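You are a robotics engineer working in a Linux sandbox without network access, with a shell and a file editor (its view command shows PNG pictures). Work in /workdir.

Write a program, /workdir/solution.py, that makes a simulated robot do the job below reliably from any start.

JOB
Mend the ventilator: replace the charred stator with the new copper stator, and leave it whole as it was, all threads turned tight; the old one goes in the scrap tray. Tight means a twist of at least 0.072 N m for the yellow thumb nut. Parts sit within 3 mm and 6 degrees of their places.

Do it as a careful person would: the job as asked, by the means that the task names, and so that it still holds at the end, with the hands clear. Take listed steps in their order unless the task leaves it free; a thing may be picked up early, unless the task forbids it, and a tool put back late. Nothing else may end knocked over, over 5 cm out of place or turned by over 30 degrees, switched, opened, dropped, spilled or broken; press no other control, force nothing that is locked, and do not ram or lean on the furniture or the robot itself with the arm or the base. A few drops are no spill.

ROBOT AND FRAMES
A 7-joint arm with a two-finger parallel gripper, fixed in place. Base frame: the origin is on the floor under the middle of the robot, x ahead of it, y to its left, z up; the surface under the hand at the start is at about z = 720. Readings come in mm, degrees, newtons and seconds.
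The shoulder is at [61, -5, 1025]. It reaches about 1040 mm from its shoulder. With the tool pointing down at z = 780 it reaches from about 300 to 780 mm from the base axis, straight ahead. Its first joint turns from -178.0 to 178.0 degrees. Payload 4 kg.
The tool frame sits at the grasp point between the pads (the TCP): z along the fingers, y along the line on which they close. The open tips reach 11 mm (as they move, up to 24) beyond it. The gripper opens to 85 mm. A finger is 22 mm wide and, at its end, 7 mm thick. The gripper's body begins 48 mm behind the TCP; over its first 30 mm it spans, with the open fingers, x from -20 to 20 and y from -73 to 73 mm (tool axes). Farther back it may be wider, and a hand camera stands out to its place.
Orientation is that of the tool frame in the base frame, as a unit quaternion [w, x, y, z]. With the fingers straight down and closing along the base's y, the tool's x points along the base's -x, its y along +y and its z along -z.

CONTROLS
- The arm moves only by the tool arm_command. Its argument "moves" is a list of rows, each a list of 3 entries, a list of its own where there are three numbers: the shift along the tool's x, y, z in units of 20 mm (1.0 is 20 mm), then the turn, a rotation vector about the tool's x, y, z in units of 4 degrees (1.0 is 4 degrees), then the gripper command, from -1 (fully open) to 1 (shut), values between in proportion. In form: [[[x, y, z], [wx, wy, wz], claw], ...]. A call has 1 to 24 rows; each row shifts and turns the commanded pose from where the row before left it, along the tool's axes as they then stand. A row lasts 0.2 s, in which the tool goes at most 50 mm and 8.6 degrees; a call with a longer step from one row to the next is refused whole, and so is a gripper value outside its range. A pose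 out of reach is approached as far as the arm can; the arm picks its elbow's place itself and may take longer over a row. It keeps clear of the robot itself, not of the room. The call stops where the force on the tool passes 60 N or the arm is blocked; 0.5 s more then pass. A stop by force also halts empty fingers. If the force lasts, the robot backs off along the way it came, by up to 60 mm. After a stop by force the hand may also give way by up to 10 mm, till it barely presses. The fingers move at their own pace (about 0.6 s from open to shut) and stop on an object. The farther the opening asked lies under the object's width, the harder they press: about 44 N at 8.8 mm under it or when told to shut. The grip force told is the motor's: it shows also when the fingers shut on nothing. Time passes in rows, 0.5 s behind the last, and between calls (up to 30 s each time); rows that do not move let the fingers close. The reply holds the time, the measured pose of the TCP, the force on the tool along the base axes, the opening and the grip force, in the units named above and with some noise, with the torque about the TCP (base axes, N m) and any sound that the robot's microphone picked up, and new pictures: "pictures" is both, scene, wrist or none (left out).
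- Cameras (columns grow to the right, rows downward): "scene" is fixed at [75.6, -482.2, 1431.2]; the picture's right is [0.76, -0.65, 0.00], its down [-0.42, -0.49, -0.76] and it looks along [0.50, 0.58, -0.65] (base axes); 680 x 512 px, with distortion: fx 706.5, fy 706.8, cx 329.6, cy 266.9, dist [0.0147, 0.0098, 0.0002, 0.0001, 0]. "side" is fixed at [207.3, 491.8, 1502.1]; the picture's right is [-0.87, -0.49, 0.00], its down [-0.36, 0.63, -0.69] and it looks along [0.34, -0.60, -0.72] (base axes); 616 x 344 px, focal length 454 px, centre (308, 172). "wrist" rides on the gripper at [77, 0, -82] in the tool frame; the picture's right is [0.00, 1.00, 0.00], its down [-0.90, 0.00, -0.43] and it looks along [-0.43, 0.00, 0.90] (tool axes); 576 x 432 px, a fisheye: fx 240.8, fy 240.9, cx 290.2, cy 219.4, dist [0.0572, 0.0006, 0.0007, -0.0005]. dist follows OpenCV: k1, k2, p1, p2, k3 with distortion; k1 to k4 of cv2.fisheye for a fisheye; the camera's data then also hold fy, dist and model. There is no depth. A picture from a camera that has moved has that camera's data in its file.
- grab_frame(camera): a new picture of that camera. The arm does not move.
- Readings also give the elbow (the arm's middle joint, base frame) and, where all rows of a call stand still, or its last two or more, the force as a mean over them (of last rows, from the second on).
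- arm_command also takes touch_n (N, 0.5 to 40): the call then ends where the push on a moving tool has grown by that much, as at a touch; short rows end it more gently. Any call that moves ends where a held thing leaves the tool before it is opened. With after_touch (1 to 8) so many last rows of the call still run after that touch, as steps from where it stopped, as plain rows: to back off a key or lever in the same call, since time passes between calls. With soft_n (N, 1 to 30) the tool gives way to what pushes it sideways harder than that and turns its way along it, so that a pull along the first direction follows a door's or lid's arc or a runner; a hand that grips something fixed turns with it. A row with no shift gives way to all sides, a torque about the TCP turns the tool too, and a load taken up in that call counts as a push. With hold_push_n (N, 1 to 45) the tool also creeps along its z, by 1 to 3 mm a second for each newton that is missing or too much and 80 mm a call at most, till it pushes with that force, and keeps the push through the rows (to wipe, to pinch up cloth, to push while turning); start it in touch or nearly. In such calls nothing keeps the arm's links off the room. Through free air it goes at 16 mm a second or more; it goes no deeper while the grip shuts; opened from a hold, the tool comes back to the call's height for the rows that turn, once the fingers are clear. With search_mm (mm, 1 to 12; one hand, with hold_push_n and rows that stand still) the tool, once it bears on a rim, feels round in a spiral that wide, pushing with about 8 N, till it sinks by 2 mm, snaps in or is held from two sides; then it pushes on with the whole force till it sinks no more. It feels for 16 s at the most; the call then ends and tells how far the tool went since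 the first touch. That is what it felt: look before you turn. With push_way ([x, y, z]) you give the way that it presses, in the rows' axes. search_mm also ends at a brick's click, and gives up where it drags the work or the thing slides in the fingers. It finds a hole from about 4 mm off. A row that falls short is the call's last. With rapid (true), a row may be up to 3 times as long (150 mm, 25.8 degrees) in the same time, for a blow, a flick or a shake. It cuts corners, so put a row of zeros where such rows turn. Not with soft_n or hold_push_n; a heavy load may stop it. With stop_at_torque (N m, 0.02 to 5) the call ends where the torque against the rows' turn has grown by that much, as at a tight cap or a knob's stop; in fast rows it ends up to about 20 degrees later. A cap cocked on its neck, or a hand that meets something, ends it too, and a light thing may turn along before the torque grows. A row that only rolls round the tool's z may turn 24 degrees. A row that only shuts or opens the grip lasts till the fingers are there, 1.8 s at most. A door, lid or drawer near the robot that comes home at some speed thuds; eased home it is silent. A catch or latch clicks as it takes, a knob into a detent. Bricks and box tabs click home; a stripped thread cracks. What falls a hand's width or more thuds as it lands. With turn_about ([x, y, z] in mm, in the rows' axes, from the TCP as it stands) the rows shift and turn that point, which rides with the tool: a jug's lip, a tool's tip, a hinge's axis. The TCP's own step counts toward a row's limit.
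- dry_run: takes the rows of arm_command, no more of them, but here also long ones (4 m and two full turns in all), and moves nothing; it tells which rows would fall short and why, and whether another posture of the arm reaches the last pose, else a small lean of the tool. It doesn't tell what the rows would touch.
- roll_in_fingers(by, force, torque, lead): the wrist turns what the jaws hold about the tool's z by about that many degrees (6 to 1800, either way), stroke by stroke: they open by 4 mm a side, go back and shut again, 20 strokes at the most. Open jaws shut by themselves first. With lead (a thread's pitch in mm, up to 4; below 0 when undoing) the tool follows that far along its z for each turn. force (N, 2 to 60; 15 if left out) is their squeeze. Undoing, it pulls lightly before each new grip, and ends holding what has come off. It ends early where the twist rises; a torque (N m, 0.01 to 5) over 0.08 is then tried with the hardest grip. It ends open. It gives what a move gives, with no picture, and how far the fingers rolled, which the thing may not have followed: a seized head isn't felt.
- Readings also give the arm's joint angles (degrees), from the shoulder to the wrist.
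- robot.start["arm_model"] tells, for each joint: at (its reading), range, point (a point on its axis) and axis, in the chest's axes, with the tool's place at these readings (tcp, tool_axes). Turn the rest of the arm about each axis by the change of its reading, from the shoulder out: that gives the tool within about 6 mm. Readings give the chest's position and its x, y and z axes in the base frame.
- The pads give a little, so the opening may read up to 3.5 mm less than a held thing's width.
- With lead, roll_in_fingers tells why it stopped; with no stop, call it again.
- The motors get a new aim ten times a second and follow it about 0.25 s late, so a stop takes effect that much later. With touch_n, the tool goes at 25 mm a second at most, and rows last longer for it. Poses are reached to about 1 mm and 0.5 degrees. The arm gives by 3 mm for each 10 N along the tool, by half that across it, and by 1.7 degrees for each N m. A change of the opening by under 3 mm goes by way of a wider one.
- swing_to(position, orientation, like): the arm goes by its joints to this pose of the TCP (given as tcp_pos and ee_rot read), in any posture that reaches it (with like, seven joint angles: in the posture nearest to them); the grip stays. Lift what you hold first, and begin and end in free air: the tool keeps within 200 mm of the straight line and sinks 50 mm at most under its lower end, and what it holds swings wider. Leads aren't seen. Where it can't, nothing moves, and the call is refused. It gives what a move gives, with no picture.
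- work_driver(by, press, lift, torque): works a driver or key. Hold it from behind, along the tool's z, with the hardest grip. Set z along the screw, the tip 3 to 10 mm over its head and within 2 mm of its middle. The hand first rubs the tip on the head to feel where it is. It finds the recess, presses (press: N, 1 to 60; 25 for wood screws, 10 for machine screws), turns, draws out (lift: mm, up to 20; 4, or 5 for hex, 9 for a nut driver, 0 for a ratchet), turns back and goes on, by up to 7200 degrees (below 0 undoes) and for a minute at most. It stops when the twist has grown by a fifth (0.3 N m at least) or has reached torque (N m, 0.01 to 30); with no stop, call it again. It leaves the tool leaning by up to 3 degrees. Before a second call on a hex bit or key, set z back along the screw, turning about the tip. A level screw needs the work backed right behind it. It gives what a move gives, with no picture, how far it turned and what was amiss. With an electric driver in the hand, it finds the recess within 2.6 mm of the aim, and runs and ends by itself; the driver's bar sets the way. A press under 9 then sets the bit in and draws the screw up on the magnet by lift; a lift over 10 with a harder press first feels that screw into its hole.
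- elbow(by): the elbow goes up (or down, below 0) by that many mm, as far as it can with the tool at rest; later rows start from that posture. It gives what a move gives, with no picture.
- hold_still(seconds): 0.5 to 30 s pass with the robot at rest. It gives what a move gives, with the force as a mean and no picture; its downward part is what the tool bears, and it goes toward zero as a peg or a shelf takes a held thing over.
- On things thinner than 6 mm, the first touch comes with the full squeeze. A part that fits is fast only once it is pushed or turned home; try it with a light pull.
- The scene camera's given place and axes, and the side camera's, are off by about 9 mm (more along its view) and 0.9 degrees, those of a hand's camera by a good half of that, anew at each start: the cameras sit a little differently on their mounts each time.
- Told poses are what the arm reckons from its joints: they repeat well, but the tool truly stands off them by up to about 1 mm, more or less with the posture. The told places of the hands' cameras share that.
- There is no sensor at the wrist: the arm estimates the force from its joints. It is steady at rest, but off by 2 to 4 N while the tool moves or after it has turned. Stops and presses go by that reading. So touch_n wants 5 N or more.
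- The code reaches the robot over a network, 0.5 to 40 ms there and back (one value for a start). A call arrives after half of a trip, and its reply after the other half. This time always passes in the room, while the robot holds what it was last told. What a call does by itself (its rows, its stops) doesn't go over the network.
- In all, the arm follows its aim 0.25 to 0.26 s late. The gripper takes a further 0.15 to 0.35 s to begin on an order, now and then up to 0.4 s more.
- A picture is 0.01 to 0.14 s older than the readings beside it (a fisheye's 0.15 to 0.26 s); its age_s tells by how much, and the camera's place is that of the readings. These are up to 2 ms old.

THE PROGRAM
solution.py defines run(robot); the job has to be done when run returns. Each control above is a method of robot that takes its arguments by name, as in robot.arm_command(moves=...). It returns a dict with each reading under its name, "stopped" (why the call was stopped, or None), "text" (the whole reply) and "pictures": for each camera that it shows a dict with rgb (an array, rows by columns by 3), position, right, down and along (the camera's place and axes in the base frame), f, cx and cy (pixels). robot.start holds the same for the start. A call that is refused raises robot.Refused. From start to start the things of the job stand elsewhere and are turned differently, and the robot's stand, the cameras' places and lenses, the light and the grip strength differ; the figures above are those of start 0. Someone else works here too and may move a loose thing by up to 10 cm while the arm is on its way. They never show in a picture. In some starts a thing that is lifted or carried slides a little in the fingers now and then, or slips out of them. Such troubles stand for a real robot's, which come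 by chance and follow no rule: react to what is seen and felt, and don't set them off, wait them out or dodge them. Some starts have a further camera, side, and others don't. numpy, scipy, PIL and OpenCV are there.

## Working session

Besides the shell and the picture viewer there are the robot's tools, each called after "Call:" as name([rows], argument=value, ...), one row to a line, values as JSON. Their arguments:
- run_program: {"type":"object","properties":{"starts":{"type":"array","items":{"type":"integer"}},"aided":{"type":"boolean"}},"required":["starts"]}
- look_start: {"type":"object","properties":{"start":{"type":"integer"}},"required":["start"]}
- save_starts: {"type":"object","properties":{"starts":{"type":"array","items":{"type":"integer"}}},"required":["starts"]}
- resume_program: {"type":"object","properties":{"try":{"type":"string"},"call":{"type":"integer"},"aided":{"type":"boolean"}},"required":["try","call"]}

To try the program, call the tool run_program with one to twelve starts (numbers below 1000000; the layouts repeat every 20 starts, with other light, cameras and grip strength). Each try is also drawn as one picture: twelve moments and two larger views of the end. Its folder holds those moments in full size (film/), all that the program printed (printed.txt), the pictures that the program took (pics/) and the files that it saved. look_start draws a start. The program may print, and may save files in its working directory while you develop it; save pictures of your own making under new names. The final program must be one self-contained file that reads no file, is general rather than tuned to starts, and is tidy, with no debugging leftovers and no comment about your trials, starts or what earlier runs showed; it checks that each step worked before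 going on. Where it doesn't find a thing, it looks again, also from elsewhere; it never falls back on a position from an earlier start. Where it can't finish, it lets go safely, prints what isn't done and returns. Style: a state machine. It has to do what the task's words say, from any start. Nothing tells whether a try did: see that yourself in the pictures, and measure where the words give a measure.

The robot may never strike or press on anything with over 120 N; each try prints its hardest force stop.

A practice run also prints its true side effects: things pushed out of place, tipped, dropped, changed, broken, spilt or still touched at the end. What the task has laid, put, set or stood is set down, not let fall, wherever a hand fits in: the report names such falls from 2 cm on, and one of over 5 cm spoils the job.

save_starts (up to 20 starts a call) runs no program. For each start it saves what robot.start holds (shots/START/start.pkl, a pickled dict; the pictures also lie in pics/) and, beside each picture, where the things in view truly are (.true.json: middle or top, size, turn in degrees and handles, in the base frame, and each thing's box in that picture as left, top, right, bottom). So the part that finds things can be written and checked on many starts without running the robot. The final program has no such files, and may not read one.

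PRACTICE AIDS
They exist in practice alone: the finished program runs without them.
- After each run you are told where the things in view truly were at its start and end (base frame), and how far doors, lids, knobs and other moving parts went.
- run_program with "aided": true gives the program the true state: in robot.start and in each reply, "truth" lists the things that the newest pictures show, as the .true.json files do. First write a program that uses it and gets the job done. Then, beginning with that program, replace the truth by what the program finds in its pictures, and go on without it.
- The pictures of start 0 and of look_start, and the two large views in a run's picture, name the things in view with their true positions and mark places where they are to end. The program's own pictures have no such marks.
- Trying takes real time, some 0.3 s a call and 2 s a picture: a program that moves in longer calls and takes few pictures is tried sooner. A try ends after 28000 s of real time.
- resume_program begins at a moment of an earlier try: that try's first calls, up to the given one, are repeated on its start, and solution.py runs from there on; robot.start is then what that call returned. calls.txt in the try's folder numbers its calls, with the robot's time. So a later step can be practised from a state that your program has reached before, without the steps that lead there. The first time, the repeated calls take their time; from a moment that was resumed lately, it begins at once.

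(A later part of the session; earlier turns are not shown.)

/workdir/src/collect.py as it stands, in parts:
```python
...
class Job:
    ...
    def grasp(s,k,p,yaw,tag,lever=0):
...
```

Call:
run_program(starts=[0,1,3,5,9,11,13,14,15,16,17,18], aided=true)

```text
start 0: the program ran to its end; ended at 942 s after 560 calls; force stops 0; side effects: none; picture: runs/021_start0/film.png
truly, at the start (base frame, mm): copper stator middle [581.0, 241.0, 739.0], turned -89.0 degrees; small rotor middle [500.0, 15.0, 799.0], turned -90.0 degrees; bearing bridge middle [500.0, 15.0, 801.0], turned -90.0 degrees; brown oil collar middle [500.0, 15.0, 818.0], turned -90.0 degrees; blue impeller middle [500.0, 4.0, 835.0], turned -90.0 degrees; yellow thumb nut middle [477.0, 38.0, 799.0], turned -90.0 degrees; white nose cap middle [500.0, 15.0, 857.0], turned -90.0 degrees; charred stator middle [500.0, 15.0, 777.0], turned -90.0 degrees; scrap top [640.0, -215.0, 724.0], turned -90.0 degrees; scrap tray middle [640.0, -215.0, 734.0], turned -90.0 degrees
truly, at the end (base frame, mm): copper stator middle [500.0, 15.0, 777.0], turned 90.0 degrees; small rotor middle [500.0, 15.0, 799.0], turned -91.0 degrees; bearing bridge middle [500.0, 14.0, 801.0], turned -91.0 degrees; brown oil collar middle [500.0, 15.0, 818.0], turned -93.0 degrees; blue impeller middle [500.0, 4.0, 835.0], turned -90.0 degrees; yellow thumb nut middle [523.0, -8.0, 799.0], turned -110.0 degrees; yellow thumb nut middle [477.0, 38.0, 799.0], turned -114.0 degrees; white nose cap middle [500.0, 15.0, 857.0], turned -91.0 degrees; charred stator middle [640.0, -216.0, 743.0], turned -90.0 degrees; scrap top [640.0, -215.0, 724.0], turned -90.0 degrees; rotor rest middle [620.0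, 145.0, 731.0], turned -90.0 degrees; scrap tray middle [640.0, -215.0, 734.0], turned -90.0 degrees; ventilator leaflet middle [814.0, 15.0, 853.0], turned -90.0 degrees
t=470 search new new_fit [-0.4 -0.6 24.1]
t=700 SEAT nut0 2 0.0
t=864 SEAT nut1 1 -0.1
ALL DONE

start 1: the program ran to its end; ended at 427 s after 234 calls; force stops 0; side effects: none; picture: runs/021_start1/film.png
truly, at the start (base frame, mm): copper stator middle [534.0, 306.0, 739.0], turned -83.0 degrees; small rotor middle [450.0, 65.0, 799.0], turned -90.0 degrees; bearing bridge middle [450.0, 65.0, 801.0], turned -90.0 degrees; brown oil collar middle [450.0, 65.0, 818.0], turned -90.0 degrees; blue impeller middle [450.0, 54.0, 835.0], turned -90.0 degrees; yellow thumb nut middle [427.0, 88.0, 799.0], turned -90.0 degrees; white nose cap middle [450.0, 65.0, 857.0], turned -90.0 degrees; charred stator middle [450.0, 65.0, 777.0], turned -90.0 degrees; scrap top [582.0, 93.0, 724.0], turned 93.0 degrees; scrap tray middle [582.0, 93.0, 734.0], turned 93.0 degrees; rotor rest middle [570.0, 195.0, 731.0], turned -90.0 degrees; ventilator leaflet middle [764.0, 65.0, 853.0], turned -90.0 degrees
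truly, at the end (base frame, mm): copper stator middle [534.0, 306.0, 739.0], turned -83.0 degrees; small rotor middle [450.0, 65.0, 799.0], turned -89.0 degrees; bearing bridge middle [354.0, -228.0, 733.0], turned 8.0 degrees; brown oil collar middle [400.0, -45.0, 724.0], turned -135.0 degrees; blue impeller middle [341.0, 194.0, 731.0], turned -90.0 degrees; yellow thumb nut middle [460.0, 174.0, 727.0], turned 25.0 degrees; yellow thumb nut middle [530.0, -35.0, 727.0], turned -65.0 degrees; white nose cap middle [479.0, -66.0, 730.0], turned -135.0 degrees; charred stator middle [450.0, 65.0, 777.0], turned -90.0 degrees; scrap top [582.0, 93.0, 724.0], turned 93.0 degrees; scrap tray middle [582.0, 93.0, 734.0], turned 93.0 degrees
t=424 DROP bridge tcp [ -31.6 -190.7  899.4] now [ -96. -293.  733.] 8.0 180
GAVE UP bridge tilted 180

start 3: the program ran to its end; ended at 998 s after 607 calls; force stops 0; side effects: none; picture: runs/021_start3/film.png
truly, at the start (base frame, mm): copper stator middle [568.0, 369.0, 739.0], turned 47.0 degrees; small rotor middle [500.0, 115.0, 799.0], turned -90.0 degrees; bearing bridge middle [500.0, 115.0, 801.0], turned -90.0 degrees; brown oil collar middle [500.0, 115.0, 818.0], turned -90.0 degrees; blue impeller middle [500.0, 104.0, 835.0], turned -90.0 degrees; yellow thumb nut middle [523.0, 92.0, 799.0], turned -90.0 degrees; yellow thumb nut middle [477.0, 138.0, 799.0], turned -90.0 degrees; white nose cap middle [500.0, 115.0, 857.0], turned -90.0 degrees; charred stator middle [500.0, 115.0, 777.0], turned -90.0 degrees; scrap top [640.0, -115.0, 724.0], turned -90.0 degrees; rotor rest middle [620.0, 245.0, 731.0], turned -90.0 degrees; ventilator leaflet middle [814.0, 115.0, 853.0],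 turned -90.0 degrees; scrap tray middle [640.0, -115.0, 734.0], turned -90.0 degrees
truly, at the end (base frame, mm): copper stator middle [500.0, 115.0, 777.0], turned -89.0 degrees; small rotor middle [500.0, 115.0, 799.0], turned -89.0 degrees; bearing bridge middle [500.0, 115.0, 801.0], turned -91.0 degrees; brown oil collar middle [500.0, 115.0, 818.0], turned -90.0 degrees; blue impeller middle [500.0, 104.0, 835.0], turned -90.0 degrees; yellow thumb nut middle [523.0, 92.0, 799.0], turned -112.0 degrees; yellow thumb nut middle [477.0, 138.0, 799.0], turned -114.0 degrees; white nose cap middle [500.0, 115.0, 857.0], turned -90.0 degrees; charred stator middle [640.0, -114.0, 743.0], turned -90.0 degrees; scrap top [640.0, -115.0, 724.0], turned -90.0 degrees; rotor rest middle [621.0, 246.0, 731.0], turned -90.0 degrees; scrap tray middle [640.0, -115.0, 734.0], turned -90.0 degrees; ventilator leaflet middle [814.0, 115.0, 853.0], turned -90.0 degrees
t=407 DROP bridge tcp [-10.5 149.6 906.5] now [-11. 144. 720.] -82.0 0
t=493 DROP new tcp [ 32.9 118.8 850.7] now [ 65. 221. 720.] 0.0 0
t=741 SEAT nut0 2 0.0
t=921 SEAT nut1 2 0.0
ALL DONE

start 5: the program ran to its end; ended at 490 s after 273 calls; force stops 0; side effects: none; picture: runs/021_start5/film.png
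truly, at the start (base frame, mm): copper stator middle [720.0, 286.0, 739.0], turned -131.0 degrees; small rotor middle [500.0, 15.0, 799.0], turned -90.0 degrees; bearing bridge middle [500.0, 15.0, 801.0], turned -90.0 degrees; blue impeller middle [500.0, 4.0, 835.0], turned -90.0 degrees; white nose cap middle [500.0, 15.0, 857.0], turned -90.0 degrees; charred stator middle [500.0, 15.0, 777.0], turned -90.0 degrees; scrap top [640.0, -215.0, 724.0], turned -90.0 degrees; rotor rest middle [620.0, 145.0, 731.0], turned -90.0 degrees
truly, at the end (base frame, mm): copper stator middle [720.0, 286.0, 739.0], turned -131.0 degrees; small rotor middle [619.0, 145.0, 785.0], turned -89.0 degrees; bearing bridge middle [370.0, -45.0, 733.0], turned -90.0 degrees; brown oil collar middle [601.0, -43.0, 724.0], turned -121.0 degrees; blue impeller middle [451.0, 175.0, 731.0], turned -90.0 degrees; yellow thumb nut middle [400.0, 64.0, 727.0], turned -111.0 degrees; yellow thumb nut middle [470.0, -95.0, 727.0], turned -156.0 degrees; white nose cap middle [530.0, -116.0, 730.0], turned -135.0 degrees; charred stator middle [638.0, -216.0, 743.0], turned -90.0 degrees; scrap top [640.0, -215.0, 724.0], turned -90.0 degrees; rotor rest middle [620.0, 145.0, 731.0], turned -90.0 degrees; ventilator leaflet middle [814.0, 15.0, 853.0], turned -90.0 degrees
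t=78 SLIDE collar collar_park_held [-0.4 -0.5 -4.8] tilt 11 w 23.9
t=80 search collar collar_park [-0.9 -1.1  5.7]
t=98 SLIDE collar collar_park_held [0.8 0.9 4.7] tilt 6 w 23.7
GAVE UP the arm was stopped: out of reach

start 9: the program ran to its end; ended at 961 s after 573 calls; force stops 0; side effects: none; picture: runs/021_start9/film.png
truly, at the start (base frame, mm): copper stator middle [490.0, 120.0, 739.0], turned 109.0 degrees; small rotor middle [450.0, -35.0, 799.0], turned -90.0 degrees; bearing bridge middle [450.0, -35.0, 801.0], turned -90.0 degrees; blue impeller middle [450.0, -46.0, 835.0], turned -90.0 degrees; yellow thumb nut middle [427.0, -12.0, 799.0], turned -90.0 degrees; white nose cap middle [450.0, -35.0, 857.0], turned -90.0 degrees; charred stator middle [450.0, -35.0, 777.0], turned -90.0 degrees; scrap top [590.0, -265.0, 724.0], turned -90.0 degrees; rotor rest middle [570.0, 95.0, 731.0], turned -90.0 degrees; ventilator leaflet middle [764.0, -35.0, 853.0], turned -90.0 degrees
truly, at the end (base frame, mm): copper stator middle [450.0, -35.0, 777.0], turned 90.0 degrees; small rotor middle [450.0, -35.0, 799.0], turned -89.0 degrees; bearing bridge middle [450.0, -35.0, 801.0], turned -90.0 degrees; blue impeller middle [450.0, -45.0, 835.0], turned -90.0 degrees; yellow thumb nut middle [473.0, -58.0, 799.0], turned -114.0 degrees; yellow thumb nut middle [427.0, -12.0, 799.0], turned -109.0 degrees; white nose cap middle [450.0, -35.0, 857.0], turned -90.0 degrees; charred stator middle [588.0, -266.0, 743.0], turned -90.0 degrees; scrap top [590.0, -265.0, 724.0], turned -90.0 degrees; rotor rest middle [570.0, 95.0, 731.0], turned -90.0 degrees; scrap tray middle [590.0, -265.0, 734.0], turned -90.0 degrees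; ventilator leaflet middle [764.0, -35.0, 853.0], turned -90.0 degrees
t=702 SEAT nut0 2 -0.2
t=884 SEAT nut1 2 0.0
ALL DONE

start 11: the program ran to its end; ended at 937 s after 563 calls; force stops 0; side effects: none; picture: runs/021_start11/film.png
truly, at the start (base frame, mm): copper stator middle [557.0, 272.0, 739.0], turned 91.0 degrees; small rotor middle [450.0, -35.0, 799.0], turned -90.0 degrees; bearing bridge middle [450.0, -35.0, 801.0], turned -90.0 degrees; brown oil collar middle [450.0, -35.0, 818.0], turned -90.0 degrees; blue impeller middle [450.0, -46.0, 835.0], turned -90.0 degrees; yellow thumb nut middle [427.0, -12.0, 799.0], turned -90.0 degrees; white nose cap middle [450.0, -35.0, 857.0], turned -90.0 degrees; charred stator middle [450.0, -35.0, 777.0], turned -90.0 degrees; scrap top [590.0, -265.0, 724.0], turned -90.0 degrees
truly, at the end (base frame, mm): copper stator middle [450.0, -35.0, 777.0], turned 90.0 degrees; small rotor middle [450.0, -35.0, 799.0], turned -83.0 degrees; bearing bridge middle [450.0, -35.0, 801.0], turned -90.0 degrees; brown oil collar middle [450.0, -35.0, 818.0], turned -90.0 degrees; blue impeller middle [450.0, -45.0, 835.0], turned -90.0 degrees; yellow thumb nut middle [473.0, -58.0, 799.0], turned -111.0 degrees; yellow thumb nut middle [427.0, -12.0, 799.0], turned -82.0 degrees; white nose cap middle [450.0, -35.0, 857.0], turned -91.0 degrees; charred stator middle [591.0, -265.0, 743.0], turned -90.0 degrees; scrap top [590.0, -265.0, 724.0], turned -90.0 degrees; rotor rest middle [570.0, 95.0, 731.0], turned -90.0 degrees; scrap tray middle [590.0, -265.0, 734.0], turned -90.0 degrees; ventilator leaflet middle [764.0, -35.0, 853.0], turned -90.0 degrees
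t=441 SLIDE old old_park_held [ 0.7 -0.1  2.2] tilt 0 w 58.0
t=682 SEAT nut0 1 0.0
t=862 SEAT nut1 2 0.1
ALL DONE

start 13: the program ran to its end; ended at 964 s after 551 calls; force stops 0; side effects: none; picture: runs/021_start13/film.png
truly, at the start (base frame, mm): copper stator middle [608.0, -81.0, 739.0], turned -122.0 degrees; small rotor middle [600.0, 65.0, 799.0], turned -90.0 degrees; bearing bridge middle [600.0, 65.0, 801.0], turned -90.0 degrees; blue impeller middle [600.0, 54.0, 835.0], turned -90.0 degrees; white nose cap middle [600.0, 65.0, 857.0], turned -90.0 degrees; charred stator middle [600.0, 65.0, 777.0], turned -90.0 degrees; scrap top [740.0, -165.0, 724.0], turned -90.0 degrees; rotor rest middle [720.0, 195.0, 731.0], turned -90.0 degrees
truly, at the end (base frame, mm): copper stator middle [600.0, 65.0, 777.0], turned -90.0 degrees; small rotor middle [600.0, 65.0, 799.0], turned -89.0 degrees; bearing bridge middle [600.0, 65.0, 801.0], turned -90.0 degrees; blue impeller middle [600.0, 55.0, 835.0], turned -90.0 degrees; yellow thumb nut middle [623.0, 42.0, 799.0], turned -124.0 degrees; white nose cap middle [600.0, 65.0, 857.0], turned -90.0 degrees; charred stator middle [739.0, -166.0, 743.0], turned -90.0 degrees; scrap top [740.0, -165.0, 724.0], turned -90.0 degrees; rotor rest middle [720.0, 195.0, 731.0], turned -90.0 degrees; ventilator leaflet middle [880.0, 161.0, 853.0], turned -95.0 degrees; scrap tray middle [740.0, -165.0, 734.0], turned -90.0 degrees
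t=718 SEAT nut0 2 -0.2
t=887 SEAT nut1 1 -0.1
ALL DONE

start 14: the program ran to its end; ended at 980 s after 596 calls; force stops 0; side effects: none; picture: runs/021_start14/film.png
truly, at the start (base frame, mm): copper stator middle [377.0, 140.0, 739.0], turned -147.0 degrees; small rotor middle [450.0, 15.0, 799.0], turned -90.0 degrees; bearing bridge middle [450.0, 15.0, 801.0], turned -90.0 degrees; blue impeller middle [450.0, 4.0, 835.0], turned -90.0 degrees; white nose cap middle [450.0, 15.0, 857.0], turned -90.0 degrees; charred stator middle [450.0, 15.0, 777.0], turned -90.0 degrees; scrap top [590.0, -215.0, 724.0], turned -90.0 degrees; rotor rest middle [570.0, 145.0, 731.0], turned -90.0 degrees
truly, at the end (base frame, mm): copper stator middle [450.0, 15.0, 777.0], turned 90.0 degrees; small rotor middle [450.0, 15.0, 799.0], turned -93.0 degrees; bearing bridge middle [450.0, 15.0, 801.0], turned -90.0 degrees; blue impeller middle [450.0, 4.0, 835.0], turned -90.0 degrees; yellow thumb nut middle [473.0, -8.0, 799.0], turned -38.0 degrees; white nose cap middle [450.0, 15.0, 857.0], turned -90.0 degrees; charred stator middle [590.0, -215.0, 743.0], turned -90.0 degrees; scrap top [590.0, -215.0, 724.0], turned -90.0 degrees; rotor rest middle [569.0, 145.0, 731.0], turned -90.0 degrees; ventilator leaflet middle [754.0, 84.0, 853.0], turned -88.0 degrees; scrap tray middle [590.0, -215.0, 734.0], turned -90.0 degrees
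t=446 DROP old tcp [ -0.3   0.7 840.6] now [  0.   0. 758.] -89.0 0
t=459 SLIDE old old_park_held [0.9 0.1 3. ] tilt 0 w 58.0
t=720 SEAT nut0 2 0.1
t=732 MOVED nut [ 23. -68.   0.]
t=904 SEAT nut1 2 0.2
ALL DONE

start 15: the program ran to its end; ended at 331 s after 181 calls; force stops 0; side effects: none; picture: runs/021_start15/film.png
truly, at the start (base frame, mm): copper stator middle [403.0, 122.0, 739.0], turned -92.0 degrees; small rotor middle [450.0, -85.0, 799.0], turned -90.0 degrees; bearing bridge middle [450.0, -85.0, 801.0], turned -90.0 degrees; brown oil collar middle [450.0, -85.0, 818.0], turned -90.0 degrees; blue impeller middle [450.0, -96.0, 835.0], turned -90.0 degrees; yellow thumb nut middle [473.0, -108.0, 799.0], turned -90.0 degrees; yellow thumb nut middle [427.0, -62.0, 799.0], turned -90.0 degrees; white nose cap middle [450.0, -85.0, 857.0], turned -90.0 degrees; charred stator middle [450.0, -85.0, 777.0], turned -90.0 degrees; scrap top [590.0, -315.0, 724.0], turned -90.0 degrees
truly, at the end (base frame, mm): copper stator middle [403.0, 122.0, 739.0], turned -92.0 degrees; small rotor middle [450.0, -85.0, 799.0], turned -92.0 degrees; bearing bridge middle [450.0, -85.0, 801.0], turned -90.0 degrees; brown oil collar middle [549.0, -144.0, 724.0], turned -90.0 degrees; blue impeller middle [339.0, -237.0, 731.0], turned -91.0 degrees; yellow thumb nut middle [473.0, -108.0, 802.0], turned -124.0 degrees; yellow thumb nut middle [459.0, 44.0, 727.0], turned -21.0 degrees; white nose cap middle [481.0, -216.0, 730.0], turned -135.0 degrees; charred stator middle [450.0, -85.0, 777.0], turned -90.0 degrees; scrap top [590.0, -315.0, 724.0], turned -90.0 degrees; rotor rest middle [570.0, 45.0, 731.0], turned -90.0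 degrees; ventilator leaflet middle [725.0, -3.0, 853.0], turned -86.0 degrees; scrap tray middle [590.0, -315.0, 734.0], turned -90.0 degrees
t=331 DROP nut1 tcp [ 26.8 -24.6 832.8] now [ 23. -23. 794.] -124.0 0
GAVE UP nut on the fan

start 16: the program ran to its end; ended at 956 s after 574 calls; force stops 0; side effects: none; picture: runs/021_start16/film.png
truly, at the start (base frame, mm): copper stator middle [448.0, 347.0, 739.0], turned 175.0 degrees; small rotor middle [500.0, 115.0, 799.0], turned -90.0 degrees; bearing bridge middle [500.0, 115.0, 801.0], turned -90.0 degrees; brown oil collar middle [500.0, 115.0, 818.0], turned -90.0 degrees; blue impeller middle [500.0, 104.0, 835.0], turned -90.0 degrees; yellow thumb nut middle [477.0, 138.0, 799.0], turned -90.0 degrees; white nose cap middle [500.0, 115.0, 857.0], turned -90.0 degrees; charred stator middle [500.0, 115.0, 777.0], turned -90.0 degrees; scrap top [640.0, -115.0, 724.0], turned -90.0 degrees; scrap tray middle [640.0, -115.0, 734.0], turned -90.0 degrees
truly, at the end (base frame, mm): copper stator middle [500.0, 115.0, 777.0], turned 90.0 degrees; small rotor middle [500.0, 115.0, 799.0], turned -91.0 degrees; bearing bridge middle [500.0, 115.0, 801.0], turned -90.0 degrees; brown oil collar middle [500.0, 115.0, 818.0], turned -90.0 degrees; blue impeller middle [500.0, 105.0, 835.0], turned -90.0 degrees; yellow thumb nut middle [523.0, 92.0, 799.0], turned -113.0 degrees; yellow thumb nut middle [477.0, 138.0, 799.0], turned -111.0 degrees; white nose cap middle [500.0, 115.0, 857.0], turned -90.0 degrees; charred stator middle [639.0, -116.0, 743.0], turned -90.0 degrees; scrap top [640.0, -115.0, 724.0], turned -90.0 degrees; rotor rest middle [620.0, 244.0, 731.0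], turned -90.0 degrees; ventilator leaflet middle [784.0, 203.0, 853.0], turned -96.0 degrees; scrap tray middle [640.0, -115.0, 734.0], turned -90.0 degrees
t=374 SLIDE nut nut1_park_held [ 6.8 -0.7  1.6] tilt 0 w 12.7
t=472 search new new_fit [ 0.4  0.8 23. ]
t=702 SEAT nut0 2 0.1
t=880 SEAT nut1 2 0.1
ALL DONE

start 17: the program ran to its end; ended at 618 s after 339 calls; force stops 0; side effects: cf shield is still touched; picture: runs/021_start17/film.png
truly, at the start (base frame, mm): copper stator middle [575.0, 312.0, 739.0], turned -119.0 degrees; small rotor middle [550.0, 65.0, 799.0], turned -90.0 degrees; bearing bridge middle [550.0, 65.0, 801.0], turned -90.0 degrees; brown oil collar middle [550.0, 65.0, 818.0], turned -90.0 degrees; blue impeller middle [550.0, 54.0, 835.0], turned -90.0 degrees; yellow thumb nut middle [527.0, 88.0, 799.0], turned -90.0 degrees; white nose cap middle [550.0, 65.0, 857.0], turned -90.0 degrees; charred stator middle [550.0, 65.0, 777.0], turned -90.0 degrees; scrap top [690.0, -165.0, 724.0], turned -90.0 degrees
truly, at the end (base frame, mm): copper stator middle [551.0, 65.0, 777.0], turned -90.0 degrees; small rotor middle [550.0, 65.0, 799.0], turned -17.0 degrees; bearing bridge middle [549.0, 64.0, 864.0], turned -67.0 degrees; brown oil collar middle [651.0, 5.0, 724.0], turned -91.0 degrees; blue impeller middle [440.0, -87.0, 731.0], turned -90.0 degrees; yellow thumb nut middle [451.0, 114.0, 727.0], turned -112.0 degrees; yellow thumb nut middle [421.0, 65.0, 727.0], turned -112.0 degrees; white nose cap middle [579.0, -67.0, 730.0], turned -135.0 degrees; charred stator middle [690.0, -166.0, 743.0], turned -90.0 degrees; scrap top [690.0, -165.0, 724.0], turned -90.0 degrees; rotor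 rest middle [670.0, 195.0, 731.0], turned -90.0 degrees; scrap tray middle [690.0, -165.0, 734.0], turned -90.0 degrees; ventilator leaflet middle [864.0, 65.0, 853.0], turned -90.0 degrees
t=380 SLIDE nut nut1_up [ 2.2 -0.8 -0.2] tilt 1 w 12.8
t=485 search new new_fit [-0.5  0.8 23.4]
t=541 search bridge bridge_fit [-0.1  0.4 12.3]
t=554 search bridge bridge_fit [-3.3 -1.6  7.3]
t=579 search bridge bridge_fit [-0.1  0.4  7.5]
t=600 search bridge bridge_fit [ 2.8 -2.2 52.1]
GAVE UP no way in: bridge

start 18: the program ran to its end; ended at 749 s after 471 calls; force stops 0; side effects: none; picture: runs/021_start18/film.png
truly, at the start (base frame, mm): copper stator middle [459.0, 144.0, 739.0], turned -110.0 degrees; small rotor middle [500.0, -35.0, 799.0], turned -90.0 degrees; bearing bridge middle [500.0, -35.0, 801.0], turned -90.0 degrees; blue impeller middle [500.0, -46.0, 835.0], turned -90.0 degrees; yellow thumb nut middle [477.0, -12.0, 799.0], turned -90.0 degrees; white nose cap middle [500.0, -35.0, 857.0], turned -90.0 degrees; charred stator middle [500.0, -35.0, 777.0], turned -90.0 degrees; scrap top [640.0, -265.0, 724.0], turned -90.0 degrees; scrap tray middle [640.0, -265.0, 734.0], turned -90.0 degrees
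truly, at the end (base frame, mm): copper stator middle [501.0, -35.0, 777.0], turned -90.0 degrees; small rotor middle [500.0, -35.0, 799.0], turned -92.0 degrees; bearing bridge middle [500.0, -35.0, 801.0], turned -90.0 degrees; brown oil collar middle [600.0, -95.0, 724.0], turned -90.0 degrees; blue impeller middle [390.0, -187.0, 731.0], turned -90.0 degrees; yellow thumb nut middle [374.0, -68.0, 727.0], turned -104.0 degrees; yellow thumb nut middle [477.0, -12.0, 799.0], turned -112.0 degrees; white nose cap middle [531.0, -167.0, 730.0], turned -135.0 degrees; charred stator middle [638.0, -265.0, 743.0], turned -90.0 degrees; scrap top [640.0, -265.0, 724.0], turned -90.0 degrees; rotor rest middle [619.0, 95.0, 731.0], turned -90.0 degrees; ventilator leaflet middle [794.0, 49.0, 853.0], turned -91.0 degrees; scrap tray middle [640.0, -265.0, 734.0], turned -90.0 degrees
t=698 SEAT nut0 2 0.0
t=715 SLIDE nut nut1_lift [-72.9  34.9 -11.7] tilt 0 w 0.0
t=718 DROP nut1 tcp [-97.5  47.3 810.9] now [-23.  23. 792.] -112.0 0
t=729 DROP nut1 tcp [-20.3  20.6 846. ] now [-23.  23. 792.] -112.0 0
t=739 DROP nut1 tcp [-20.4  20.5 845.7] now [-23.  23. 792.] -112.0 0
t=749 DROP nut1 tcp [-21.1  20.5 846. ] now [-23.  23. 792.] -112.0 0
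GAVE UP drops
```

```bash
cd /workdir
f(){ cut -c1-215 | sed 's/ j=\[[^]]*\]//'; }; echo == 1; grep -B9 "^DROP" runs/021_start1/detail.txt | f | head -6; echo == 3; grep -B9 "^DROP" runs/021_start3/detail.txt | f | grep -v "^PIC.*drop" | grep -v "gf=0\.[0-9]"; echo == 5; tail -7 runs/021_start5/detail.txt | cut -c1-230; echo == 15; grep -B24 "^DROP" runs/021_start15/detail.txt | f | head -22; grep "^LOOSEN\|^TOP" runs/021_start15/detail.txt;  echo == 18; grep -A9 "nut1_on_see" runs/021_start18/detail.txt | head -10| f
```

```text
== 1
   t=418 n=11 p=[449.4  64.2 894.4] err=[-0.6 -0.8 -0.4] yaw=135 F=[0.2, 1.1, -1.2] w=22.1 gf=31.3 []  []
PIC 30 bridge_up
   t=418 n=1 p=[449.6  64.7 906.4] err=[-0.4 -0.3 -0. ] yaw=135 F=[0.2, 0.5, -1.8] w=22.1 gf=32.1 []  []
   t=420 n=7 p=[ 418.5 -125.4  906.4] err=[-1.5 -0.4 -0. ] yaw=135 F=[-0.3, 0.6, -0.5] w=0.0 gf=23.1 []  ['heard: thud, thud']
   t=421 n=6 p=[ 418.4 -125.7  899.4] err=[0. 0. 0.] yaw=135 F=[0.6, 0.5, -0.3] w=0.0 gf=23.0 [] stopped in row 2: the held thing left the tool; the commande []
   t=423 n=2 p=[ 419.1 -125.8  900.2] err=[ 0.7 -0.1  0.8] yaw=135 F=[0.7, 0.6, -0.7] w=60.5 gf=0.1 []  []
== 3
   t=401 n=11 p=[499.4 114.6 895.7] err=[-0.6 -0.4 -0.1] yaw=135 F=[1.5, -1.5, 2.7] w=22.1 gf=41.1 []  []
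PIC 30 bridge_up
   t=402 n=1 p=[499.4 114.8 908.1] err=[-0.6 -0.2  0.4] yaw=135 F=[1.8, -0.7, 1.0] w=22.1 gf=40.6 []  []
   t=403 n=6 p=[489.7 264.8 907.8] err=[-0.3 -0.2  0.1] yaw=135 F=[0.5, -2.0, 1.3] w=0.0 gf=31.2 []  ['heard: thud']
   t=404 n=6 p=[489.5 264.6 906.5] err=[0. 0. 0.] yaw=135 F=[0.5, -0.1, -1.7] w=0.0 gf=31.3 [] stopped in row 1: the held thing left the tool; the commande []
DROP bridge tcp [-10.5 149.6 906.5] now [-11. 144. 720.] -82.0 0
--
PIC 52 new_on_grip
   t=486 n=10 p=[567.9 369.  814.3] err=[-0.1  0.   2.3] yaw=227 F=[-1.3, -0.9, -4.4] w=57.9 gf=40.4 []  []
PIC 53 new_lift
   t=487 n=2 p=[568.2 369.  851.1] err=[0.2 0.  1.8] yaw=227 F=[-0.7, 0.5, -5.5] w=57.9 gf=40.5 []  []
   t=490 n=21 p=[532.9 233.8 850.7] err=[0. 0. 0.] yaw=154 F=[-0.6, -1.0, 0.3] w=0.0 gf=32.9 [] stopped in row 12: the held thing left the tool; the command []
DROP new tcp [ 32.9 118.8 850.7] now [ 65. 221. 720.] 0.0 0
== 5
   t=477 n=6 p=[ 638.2 -216.1  950.6] err=[ 0.2 -0.3  0.6] yaw=90 F=[-1.1, 0.5, 0.1] w=74.3 gf=0.0 j=[-23.9, 47.2, -8.2, 52.7, 6.1, 80.3, -72.7] []  []
   t=480 n=12 p=[500.5 135.4 950.5] err=[0.5 0.4 0.5] yaw=90 F=[-0.3, 0.1, 1.4] w=74.3 gf=0.0 j=[8.2, 26.4, -12.9, 91.3, 6.4, 63.1, -112.7] []  []
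PIC 46 new_find
   t=488 n=31 p=[621.3 286.3 919.1] err=[ 1.3  0.3 -0.9] yaw=319 F=[-1.6, -0.9, 0.8] w=74.3 gf=0.0 j=[8.4, 60.7, -58.5, 50.3, 47.9, 88.0, 89.8] []  []
   t=490 n=5 p=[712.3 285.9 900.2] err=[0. 0. 0.] yaw=319 F=[-0.3, -0.2, 0.7] w=76.4 gf=0.2 j=[23.2, 75.8, -52.2, 1.7, 51.6, 103.0, 114.5] []  []
PIC 47 fail
PIC 48 failscene
== 15
   t=266 n=2 p=[ 478.2 -111.1  823.4] err=[ 0.  -0.1  0.8] yaw=330 F=[0.9, -0.5, -0.7] w=19.8 gf=0.1 []  []
   t=267 n=2 p=[ 475.7 -113.5  823.4] err=[-0.3 -0.3  0.8] yaw=300 F=[0.2, -0.2, -0.3] w=19.8 gf=0.0 ['turn_about', 'rapid']  []
LOOSEN nut1 [(13.4, 39.8, -0.08), (13.4, 39.4, -0.12), (13.1, 39.4, -0.01), (13.1, 39.7, -0.11)] -57.0
   t=269 n=2 p=[ 476.5 -112.9  823.8] err=[0.5 0.3 1.2] yaw=300 F=[0.7, 0.9, 0.0] w=14.1 gf=26.1 []  []
   t=269 n=1 p=[ 477.3 -112.4  823.5] err=[0.4 0.2 0.9] yaw=310 F=[2.2, 1.4, 0.6] w=14.1 gf=25.9 ['turn_about', 'rapid']  []
   t=270 n=1 p=[ 478.1 -111.7  823.9] err=[0.5 0.2 1.3] yaw=320 F=[-0.6, 1.5, 0.0] w=14.1 gf=26.2 ['turn_about', 'rapid']  []
   t=271 n=1 p=[ 478.8 -110.7  824.1] err=[0.6 0.3 1.5] yaw=330 F=[2.2, 1.4, 0.6] w=14.1 gf=25.6 ['turn_about', 'rapid']  []
   t=272 n=2 p=[ 478.3 -111.3  823.6] err=[ 0.1 -0.3  1. ] yaw=330 F=[-0.6, -1.6, -0.4] w=19.8 gf=0.0 []  []
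   t=273 n=2 p=[ 475.9 -113.3  823.3] err=[-0.1 -0.1  0.7] yaw=300 F=[-0.8, 0.3, -2.2] w=19.8 gf=0.0 ['turn_about', 'rapid']  []
LOOSEN nut1 [(14.1, 26.1, -0.09), (14.1, 25.9, -0.08), (14.1, 26.2, -0.02), (14.1, 25.6, 0.0)] -27.0
   t=274 n=2 p=[ 475.3 -115.3  823.4] err=[-0.  -0.2  0.8] yaw=288 F=[0.8, 0.2, 0.7] w=19.8 gf=0.0 []  []
   t=282 n=24 p=[ 475.2 -115.9  823.5] err=[-0.1 -0.8  0.9] yaw=288 F=[-0.6, -0.2, -0.3] w=20.5 gf=0.1 ['turn_about', 'rapid']  []
   t=290 n=24 p=[ 475.5 -115.5  823.9] err=[ 0.2 -0.4  1.3] yaw=288 F=[-1.8, 0.5, -2.1] w=20.5 gf=0.0 ['turn_about', 'rapid']  []
   t=298 n=24 p=[ 475.8 -115.5  823.2] err=[ 0.5 -0.4  0.6] yaw=288 F=[-1.2, 0.8, 0.4] w=20.5 gf=0.1 ['turn_about', 'rapid']  []
   t=306 n=24 p=[ 475.5 -115.6  823.1] err=[ 0.2 -0.5  0.5] yaw=288 F=[-1.3, 0.6, -0.4] w=20.5 gf=0.1 ['turn_about', 'rapid']  []
   t=314 n=24 p=[ 475.6 -114.9  823.9] err=[0.3 0.2 1.3] yaw=288 F=[-0.5, -0.1, 0.0] w=20.5 gf=0.1 ['turn_about', 'rapid']  []
   t=321 n=24 p=[ 476.3 -115.5  823.2] err=[ 1.  -0.4  0.6] yaw=288 F=[0.0, 1.9, -1.4] w=19.5 gf=0.0 ['turn_about', 'rapid']  []
   t=321 n=1 p=[ 474.8 -115.8  829.2] err=[-0.5 -0.7  0.6] yaw=288 F=[-3.0, -0.4, -0.3] w=19.5 gf=0.0 []  []
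   t=323 n=3 p=[ 472.8 -112.6  829.3] err=[-0.1 -0.6  0.7] yaw=268 F=[-1.1, 1.4, 0.1] w=19.5 gf=0.0 []  []
   t=328 n=20 p=[ 476.8 -109.6  832.8] err=[0. 0. 0.] yaw=324 F=[-0.6, -0.3, 2.5] w=9.3 gf=0.1 ['turn_about', 'rapid'] stopped in row 15: the held thing left the tool
   t=329 n=2 p=[ 476.6 -109.6  832.7] err=[-0.2  0.  -0.1] yaw=324 F=[-0.2, -0.7, 1.1] w=60.8 gf=0.1 []  []
   t=331 n=5 p=[ 477.  -109.2  920.2] err=[0.2 0.4 0.2] yaw=324 F=[-1.3, 0.1, -1.7] w=60.8 gf=0.0 []  []
TOP nut0 831.2
LOOSEN nut0 [(13.4, 39.8, 0.02), (13.4, 40.2, -0.11), (13.4, 39.8, -0.19), (13.1, 40.3, -0.1)] -58.0
LOOSEN nut0 [(14.1, 25.1, 0.03), (14.1, 25.2, -0.15), (14.1, 25.4, -0.13), (14.1, 25.8, -0.08)] -28.0
TOP nut1 831.8
LOOSEN nut1 [(13.4, 39.8, -0.08), (13.4, 39.4, -0.12), (13.1, 39.4, -0.01), (13.1, 39.7, -0.11)] -57.0
LOOSEN nut1 [(14.1, 26.1, -0.09), (14.1, 25.9, -0.08), (14.1, 26.2, -0.02), (14.1, 25.6, 0.0)] -27.0
== 18
PIC 66 nut1_on_see
   t=710 n=1 p=[401.6  12.2 763. ] err=[-1.2  1.   0. ] yaw=315 F=[0.4, 0.4, 0.5] w=31.1 gf=0.1 []  []
   t=711 n=4 p=[401.7  11.4 750.4] err=[-1.1  0.2 -0.6] yaw=315 F=[-0.9, 0.9, -2.2] w=31.1 gf=0.1 ['touch_n']  []
   t=713 n=2 p=[401.7  11.4 750.4] err=[-1.1  0.2 -0.6] yaw=315 F=[-1.2, 1.4, -1.1] w=0.0 gf=30.9 []  []
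PIC 67 nut1_on_grip
   t=715 n=10 p=[402.5  12.3 810.9] err=[-0.3  1.1 -0.1] yaw=315 F=[-0.8, 0.5, -1.7] w=0.0 gf=31.1 []  []
PIC 68 nut1_lift
SLIDE nut nut1_lift [-72.9  34.9 -11.7] tilt 0 w 0.0
   t=717 n=2 p=[402.4  12.3 810.8] err=[-0.4  1.1 -0.2] yaw=315 F=[-0.6, 0.3, -1.3] w=59.9 gf=0.0 []  []
   t=718 n=5 p=[402.5  11.9 920. ] err=[-0.3  0.7  0. ] yaw=315 F=[0.3, 1.6, -0.7] w=59.9 gf=0.0 []  []
```

```bash
cd /workdir; f(){ cut -c1-330 | sed 's/ j=\[[^]]*\]//'; }; grep -A16 "bridge_on_see" runs/021_start17/detail.txt | head -24| f; grep -A40 "bridge_fit_held" runs/021_start17/detail.txt | grep -i "went\|DOWN" | f | head; grep -B2 -A12 "collar_up" runs/021_start5/detail.txt | f | head -14; grep -h "^DOWN new" runs/021_start*/detail.txt
```

```text
PIC 56 bridge_on_see
   t=526 n=1 p=[491.4 195.6 771.6] err=[ 0.4  0.6 -0.4] yaw=180 F=[0.6, -2.2, 2.0] w=40.0 gf=0.0 []  []
   t=527 n=4 p=[491.3 194.9 759.8] err=[ 0.3 -0.1 -0.2] yaw=180 F=[0.6, 0.8, -0.1] w=40.0 gf=0.1 ['touch_n']  []
   t=529 n=2 p=[491.4 194.9 760. ] err=[ 0.4 -0.1  0. ] yaw=180 F=[0.3, 0.5, 0.3] w=22.0 gf=37.8 []  []
PIC 57 bridge_on_grip
   t=531 n=10 p=[491.3 195.  819.3] err=[ 0.3  0.  -0.7] yaw=180 F=[0.4, 1.0, -1.2] w=22.0 gf=38.1 []  []
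PIC 58 bridge_lift
   t=533 n=4 p=[491.  195.2 907.3] err=[ 0.   0.2 -0. ] yaw=180 F=[1.1, 2.1, -2.6] w=22.0 gf=37.6 []  []
   t=535 n=8 p=[550.3  65.  907.3] err=[ 0.3  0.  -0. ] yaw=135 F=[2.0, 3.2, -2.5] w=22.0 gf=37.7 []  []
   t=536 n=3 p=[549.8  64.9 894.8] err=[-0.2 -0.1 -0.5] yaw=135 F=[2.5, 1.0, -1.6] w=22.0 gf=37.8 []  []
PIC 59 bridge_fit_held
   t=537 n=1 p=[550.8  65.  888.8] err=[ 0.1  0.1 -0. ] yaw=135 F=[1.4, 0.2, -1.3] w=22.0 gf=37.6 []  []
   t=541 n=22 p=[550.6  65.3 840.1] err=[0. 0. 0.] yaw=135 F=[0.1, 2.0, 1.4] w=21.5 gf=38.0 ['touch_n'] stopped in row 19: the force on the tool changed by as much  []
DOWN bridge bridge_fit 0 0 [-0.1  0.4 12.3]
search bridge bridge_fit [-0.1  0.4 12.3]
   t=553 n=2 p=[547.2  63.2 835.2] err=[0. 0. 0.] yaw=134 F=[0.5, 3.4, -0.9] w=20.5 gf=37.9 ['hold_push_n', 'search_mm'] stopped in row 2: it sank and bears again, or is held from t ['the tool went since the first touch: [-3.5, -2.0, -4.8]']
   t=554 n=4 p=[547.4  63.3 835.1] err=[0. 0. 0.] yaw=134 F=[-0.7, 0.3, 1.9] w=20.5 gf=37.8 ['touch_n'] stopped in row 3: the force on the tool changed by as much a []
DOWN bridge bridge_fit 0 0 [-0.1  0.4 12.3]
   t=553 n=2 p=[547.2  63.2 835.2] err=[0. 0. 0.] yaw=134 F=[0.5, 3.4, -0.9] w=20.5 gf=37.9 ['hold_push_n', 'search_mm'] stopped in row 2: it sank and bears again, or is held from t ['the tool went since the first touch: [-3.5, -2.0, -4.8]']
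DOWN bridge bridge_fit 0 1 [-3.3 -1.6  7.3]
   t=572 n=2 p=[549.3  67.8 834.7] err=[0. 0. 0.] yaw=135 F=[-1.3, -3.3, 9.7] w=20.5 gf=37.4 ['hold_push_n', 'search_mm']  ['the tool went since the first touch: [1.8, 4.5, -0.2]']
DOWN bridge bridge_fit 1 0 [-0.1  0.4  7.5]
   t=596 n=2 p=[553.5  66.6 834.9] err=[0. 0. 0.] yaw=135 F=[-9.0, 1.9, 7.1] w=20.5 gf=37.3 ['hold_push_n', 'search_mm']  ['the tool went since the first touch: [3.2, 0.8, 0.0]']
DOWN bridge bridge_fit 2 0 [ 2.8 -2.2 52.1]
   t=617 n=2 p=[553.4  63.5 879.4] err=[0. 0. 0.] yaw=135 F=[2.0, 1.9, 7.1] w=20.5 gf=37.9 ['hold_push_n', 'search_mm']  ['the tool went since the first touch: [-0.7, 0.4, 0.0]']
PIC 16 collar_off_grip
   t=74 n=9 p=[499.2  14.9 890.4] err=[-0.8 -0.1 -0.2] yaw=135 F=[0.8, -0.6, -3.3] w=23.9 gf=34.7 []  []
PIC 17 collar_up
   t=74 n=1 p=[499.2  14.8 899.8] err=[-0.8 -0.2 -0.2] yaw=135 F=[0.5, -2.0, -3.1] w=23.9 gf=35.1 []  []
   t=76 n=5 p=[598.6 -46.1 899.5] err=[-1.4 -1.1 -0.5] yaw=135 F=[0.4, 1.1, -0.3] w=23.9 gf=34.8 []  []
   t=78 n=6 p=[599.1 -45.7 759.6] err=[-0.9 -0.7 -0.8] yaw=135 F=[-1.9, -0.1, -0.4] w=23.9 gf=34.6 []  []
PIC 18 collar_park_held
SLIDE collar collar_park_held [-0.4 -0.5 -4.8] tilt 11 w 23.9
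   t=78 n=1 p=[598.9 -46.6 749.1] err=[-1.1 -0.9 -0.5] yaw=135 F=[-1.4, 0.9, 0.4] w=23.9 gf=35.1 []  []
   t=80 n=5 p=[599.1 -46.8 745.3] err=[0. 0. 0.] yaw=135 F=[0.8, -1.5, -0.6] w=23.9 gf=34.6 ['touch_n'] stopped in row 4: the force on the tool changed by as much a []
DOWN collar collar_park 0 0 [-0.9 -1.1  5.7]
search collar collar_park [-0.9 -1.1  5.7]
   t=97 n=2 p=[598.7 -45.3 744. ] err=[0. 0. 0.] yaw=135 F=[-2.2, -2.4, 6.4] w=23.7 gf=34.8 ['hold_push_n', 'search_mm']  ['the tool went since the first touch: [-0.6, 1.6, -1.1]']
   t=98 n=3 p=[600.2 -43.6 750.3] err=[ 0.2  2.1 -5.3] yaw=135 F=[1.6, -0.2, -3.8] w=23.7 gf=35.3 []  []
DOWN new new_fit 0 0 [-0.4 -0.6 24.1]
DOWN new new_fit 0 0 [-1.1  0.6  0.1]
DOWN new new_fit 0 0 [-0.   0.1 -0.3]
DOWN new new_fit 0 0 [-0.2 -0.7 -0.4]
DOWN new new_fit 0 0 [ 0.4  0.8 23. ]
DOWN new new_fit 0 0 [-0.5  0.8 23.4]
DOWN new new_fit 0 0 [ 0.5 -0.2 -0. ]
DOWN new new_fit 0 0 [-0.1  0.5 -0.4]
DOWN new new_fit 0 0 [-0.4  0.1  0. ]
```

```bash
cd /workdir
cat > dat.py <<'EOF'
import pickle,glob,cv2,numpy as np,os,re
RUNS=sorted(glob.glob('runs/02[01]_start*'),key=lambda r:int(r.split('start')[1]))
def load(f):
    d=pickle.load(open(f,'rb'))
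    if d['rgb'].ndim<3: d['rgb']=cv2.imdecode(d['rgb'],1)
    return d
def find(run,tag): return sorted(glob.glob(f'{run}/[0-9][0-9][0-9]_{tag}.pkl'))
def sheet(ims,cols,f='v/a.png',labels=None):
    H=max(i.shape[0] for i in ims); W=max(i.shape[1] for i in ims)
    ims=[np.ascontiguousarray(np.pad(i,((0,H-i.shape[0]),(0,W-i.shape[1]),(0,0)))) for i in ims]
    for i,l in zip(ims,labels or []): cv2.putText(i,str(l),(3,12),0,0.42,(255,255,0),1)
    while len(ims)%cols: ims.append(np.zeros_like(ims[0]))
    cv2.imwrite(f,np.vstack([np.hstack(ims[i:i+cols]) for i in range(0,len(ims),cols)])[:,:,::-1])
EOF
python3 - <<'EOF'
from dat import *
sheet([cv2.resize(load(find(r,'rotor_on_see')[0] if 0 else find(r,'nut0_see')[0])['rgb'][:330,60:520],None,fx=.72,fy=.72,interpolation=cv2.INTER_AREA) for r in RUNS],4,labels=[r[5:] for r in RUNS])
EOF
```

```text
(no output)
```

View /workdir/v/a.png

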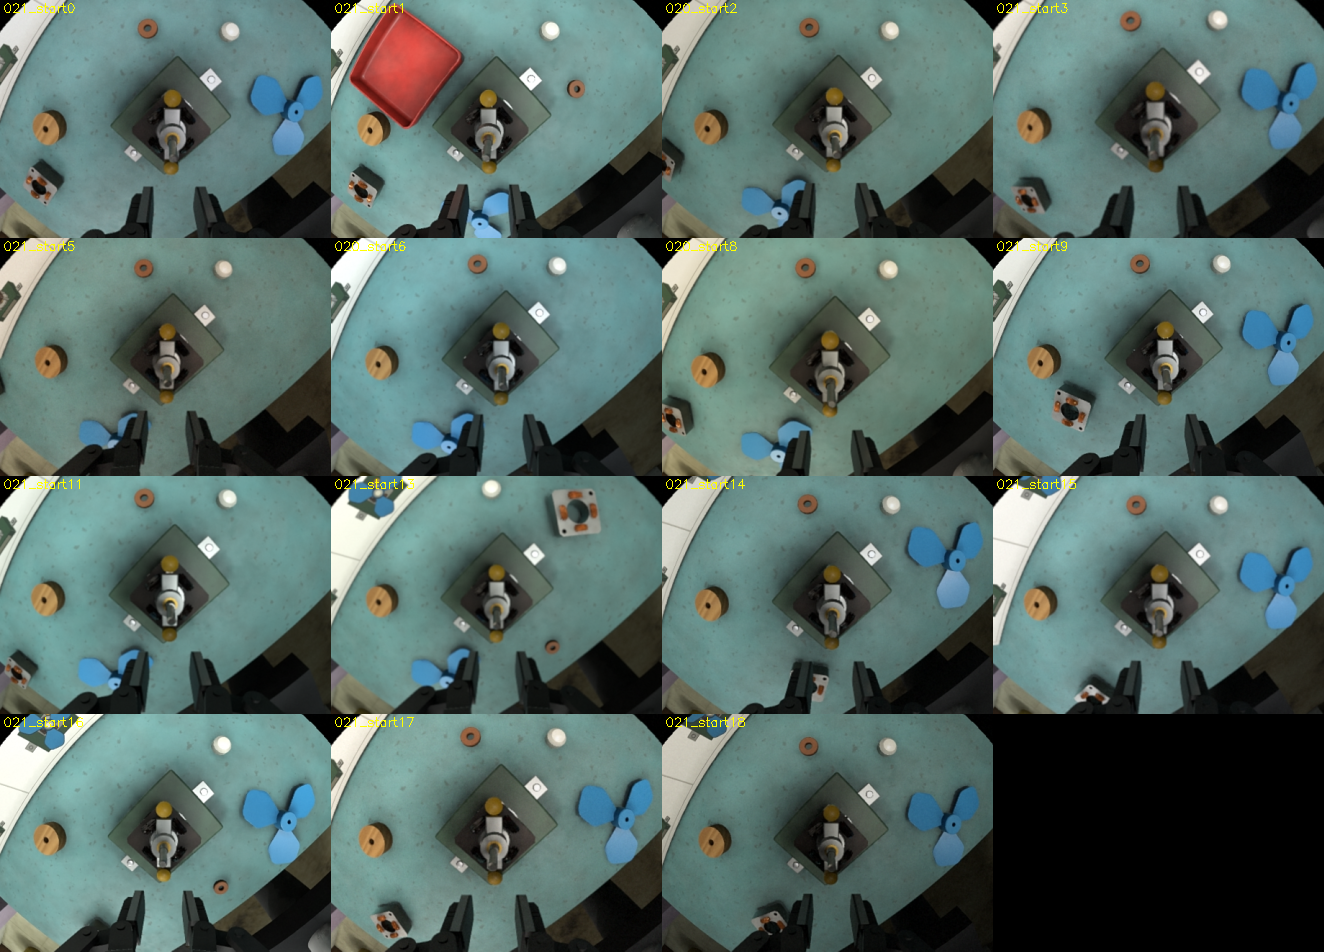

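```bash
cd /workdir; python3 - <<'EOF'
from dat import *
r='runs/021_start9'
ims=[];lab=[]
for tag,box in [('cap_on_see',(230,190,350,310)),('cap_fit_held',(230,230,350,350)),('collar_on_see',(230,190,350,310)),('collar_fit_held',(230,230,350,350)),
 ('nut0_on_see',(230,190,350,310)),('nut0_fit_held',(230,230,350,350)),('rotor_on_see',(230,170,350,290)),('rotor_park_held',(230,180,350,300)),
 ('bridge_on_see',(220,150,360,290)),('bridge_fit_held',(200,160,380,340)),('impeller_off_see',(200,180,380,360)),('impeller_fit_held',(200,180,380,360))]:
    im=load(find(r,tag)[0])['rgb'][box[1]:box[3],box[0]:box[2]]
    ims.append(cv2.resize((255*(im/255.)**0.8).astype(np.uint8),(340,340),interpolation=cv2.INTER_CUBIC)); lab.append(tag)
sheet(ims,4,labels=lab)
EOF
```

```text
(no output)
```

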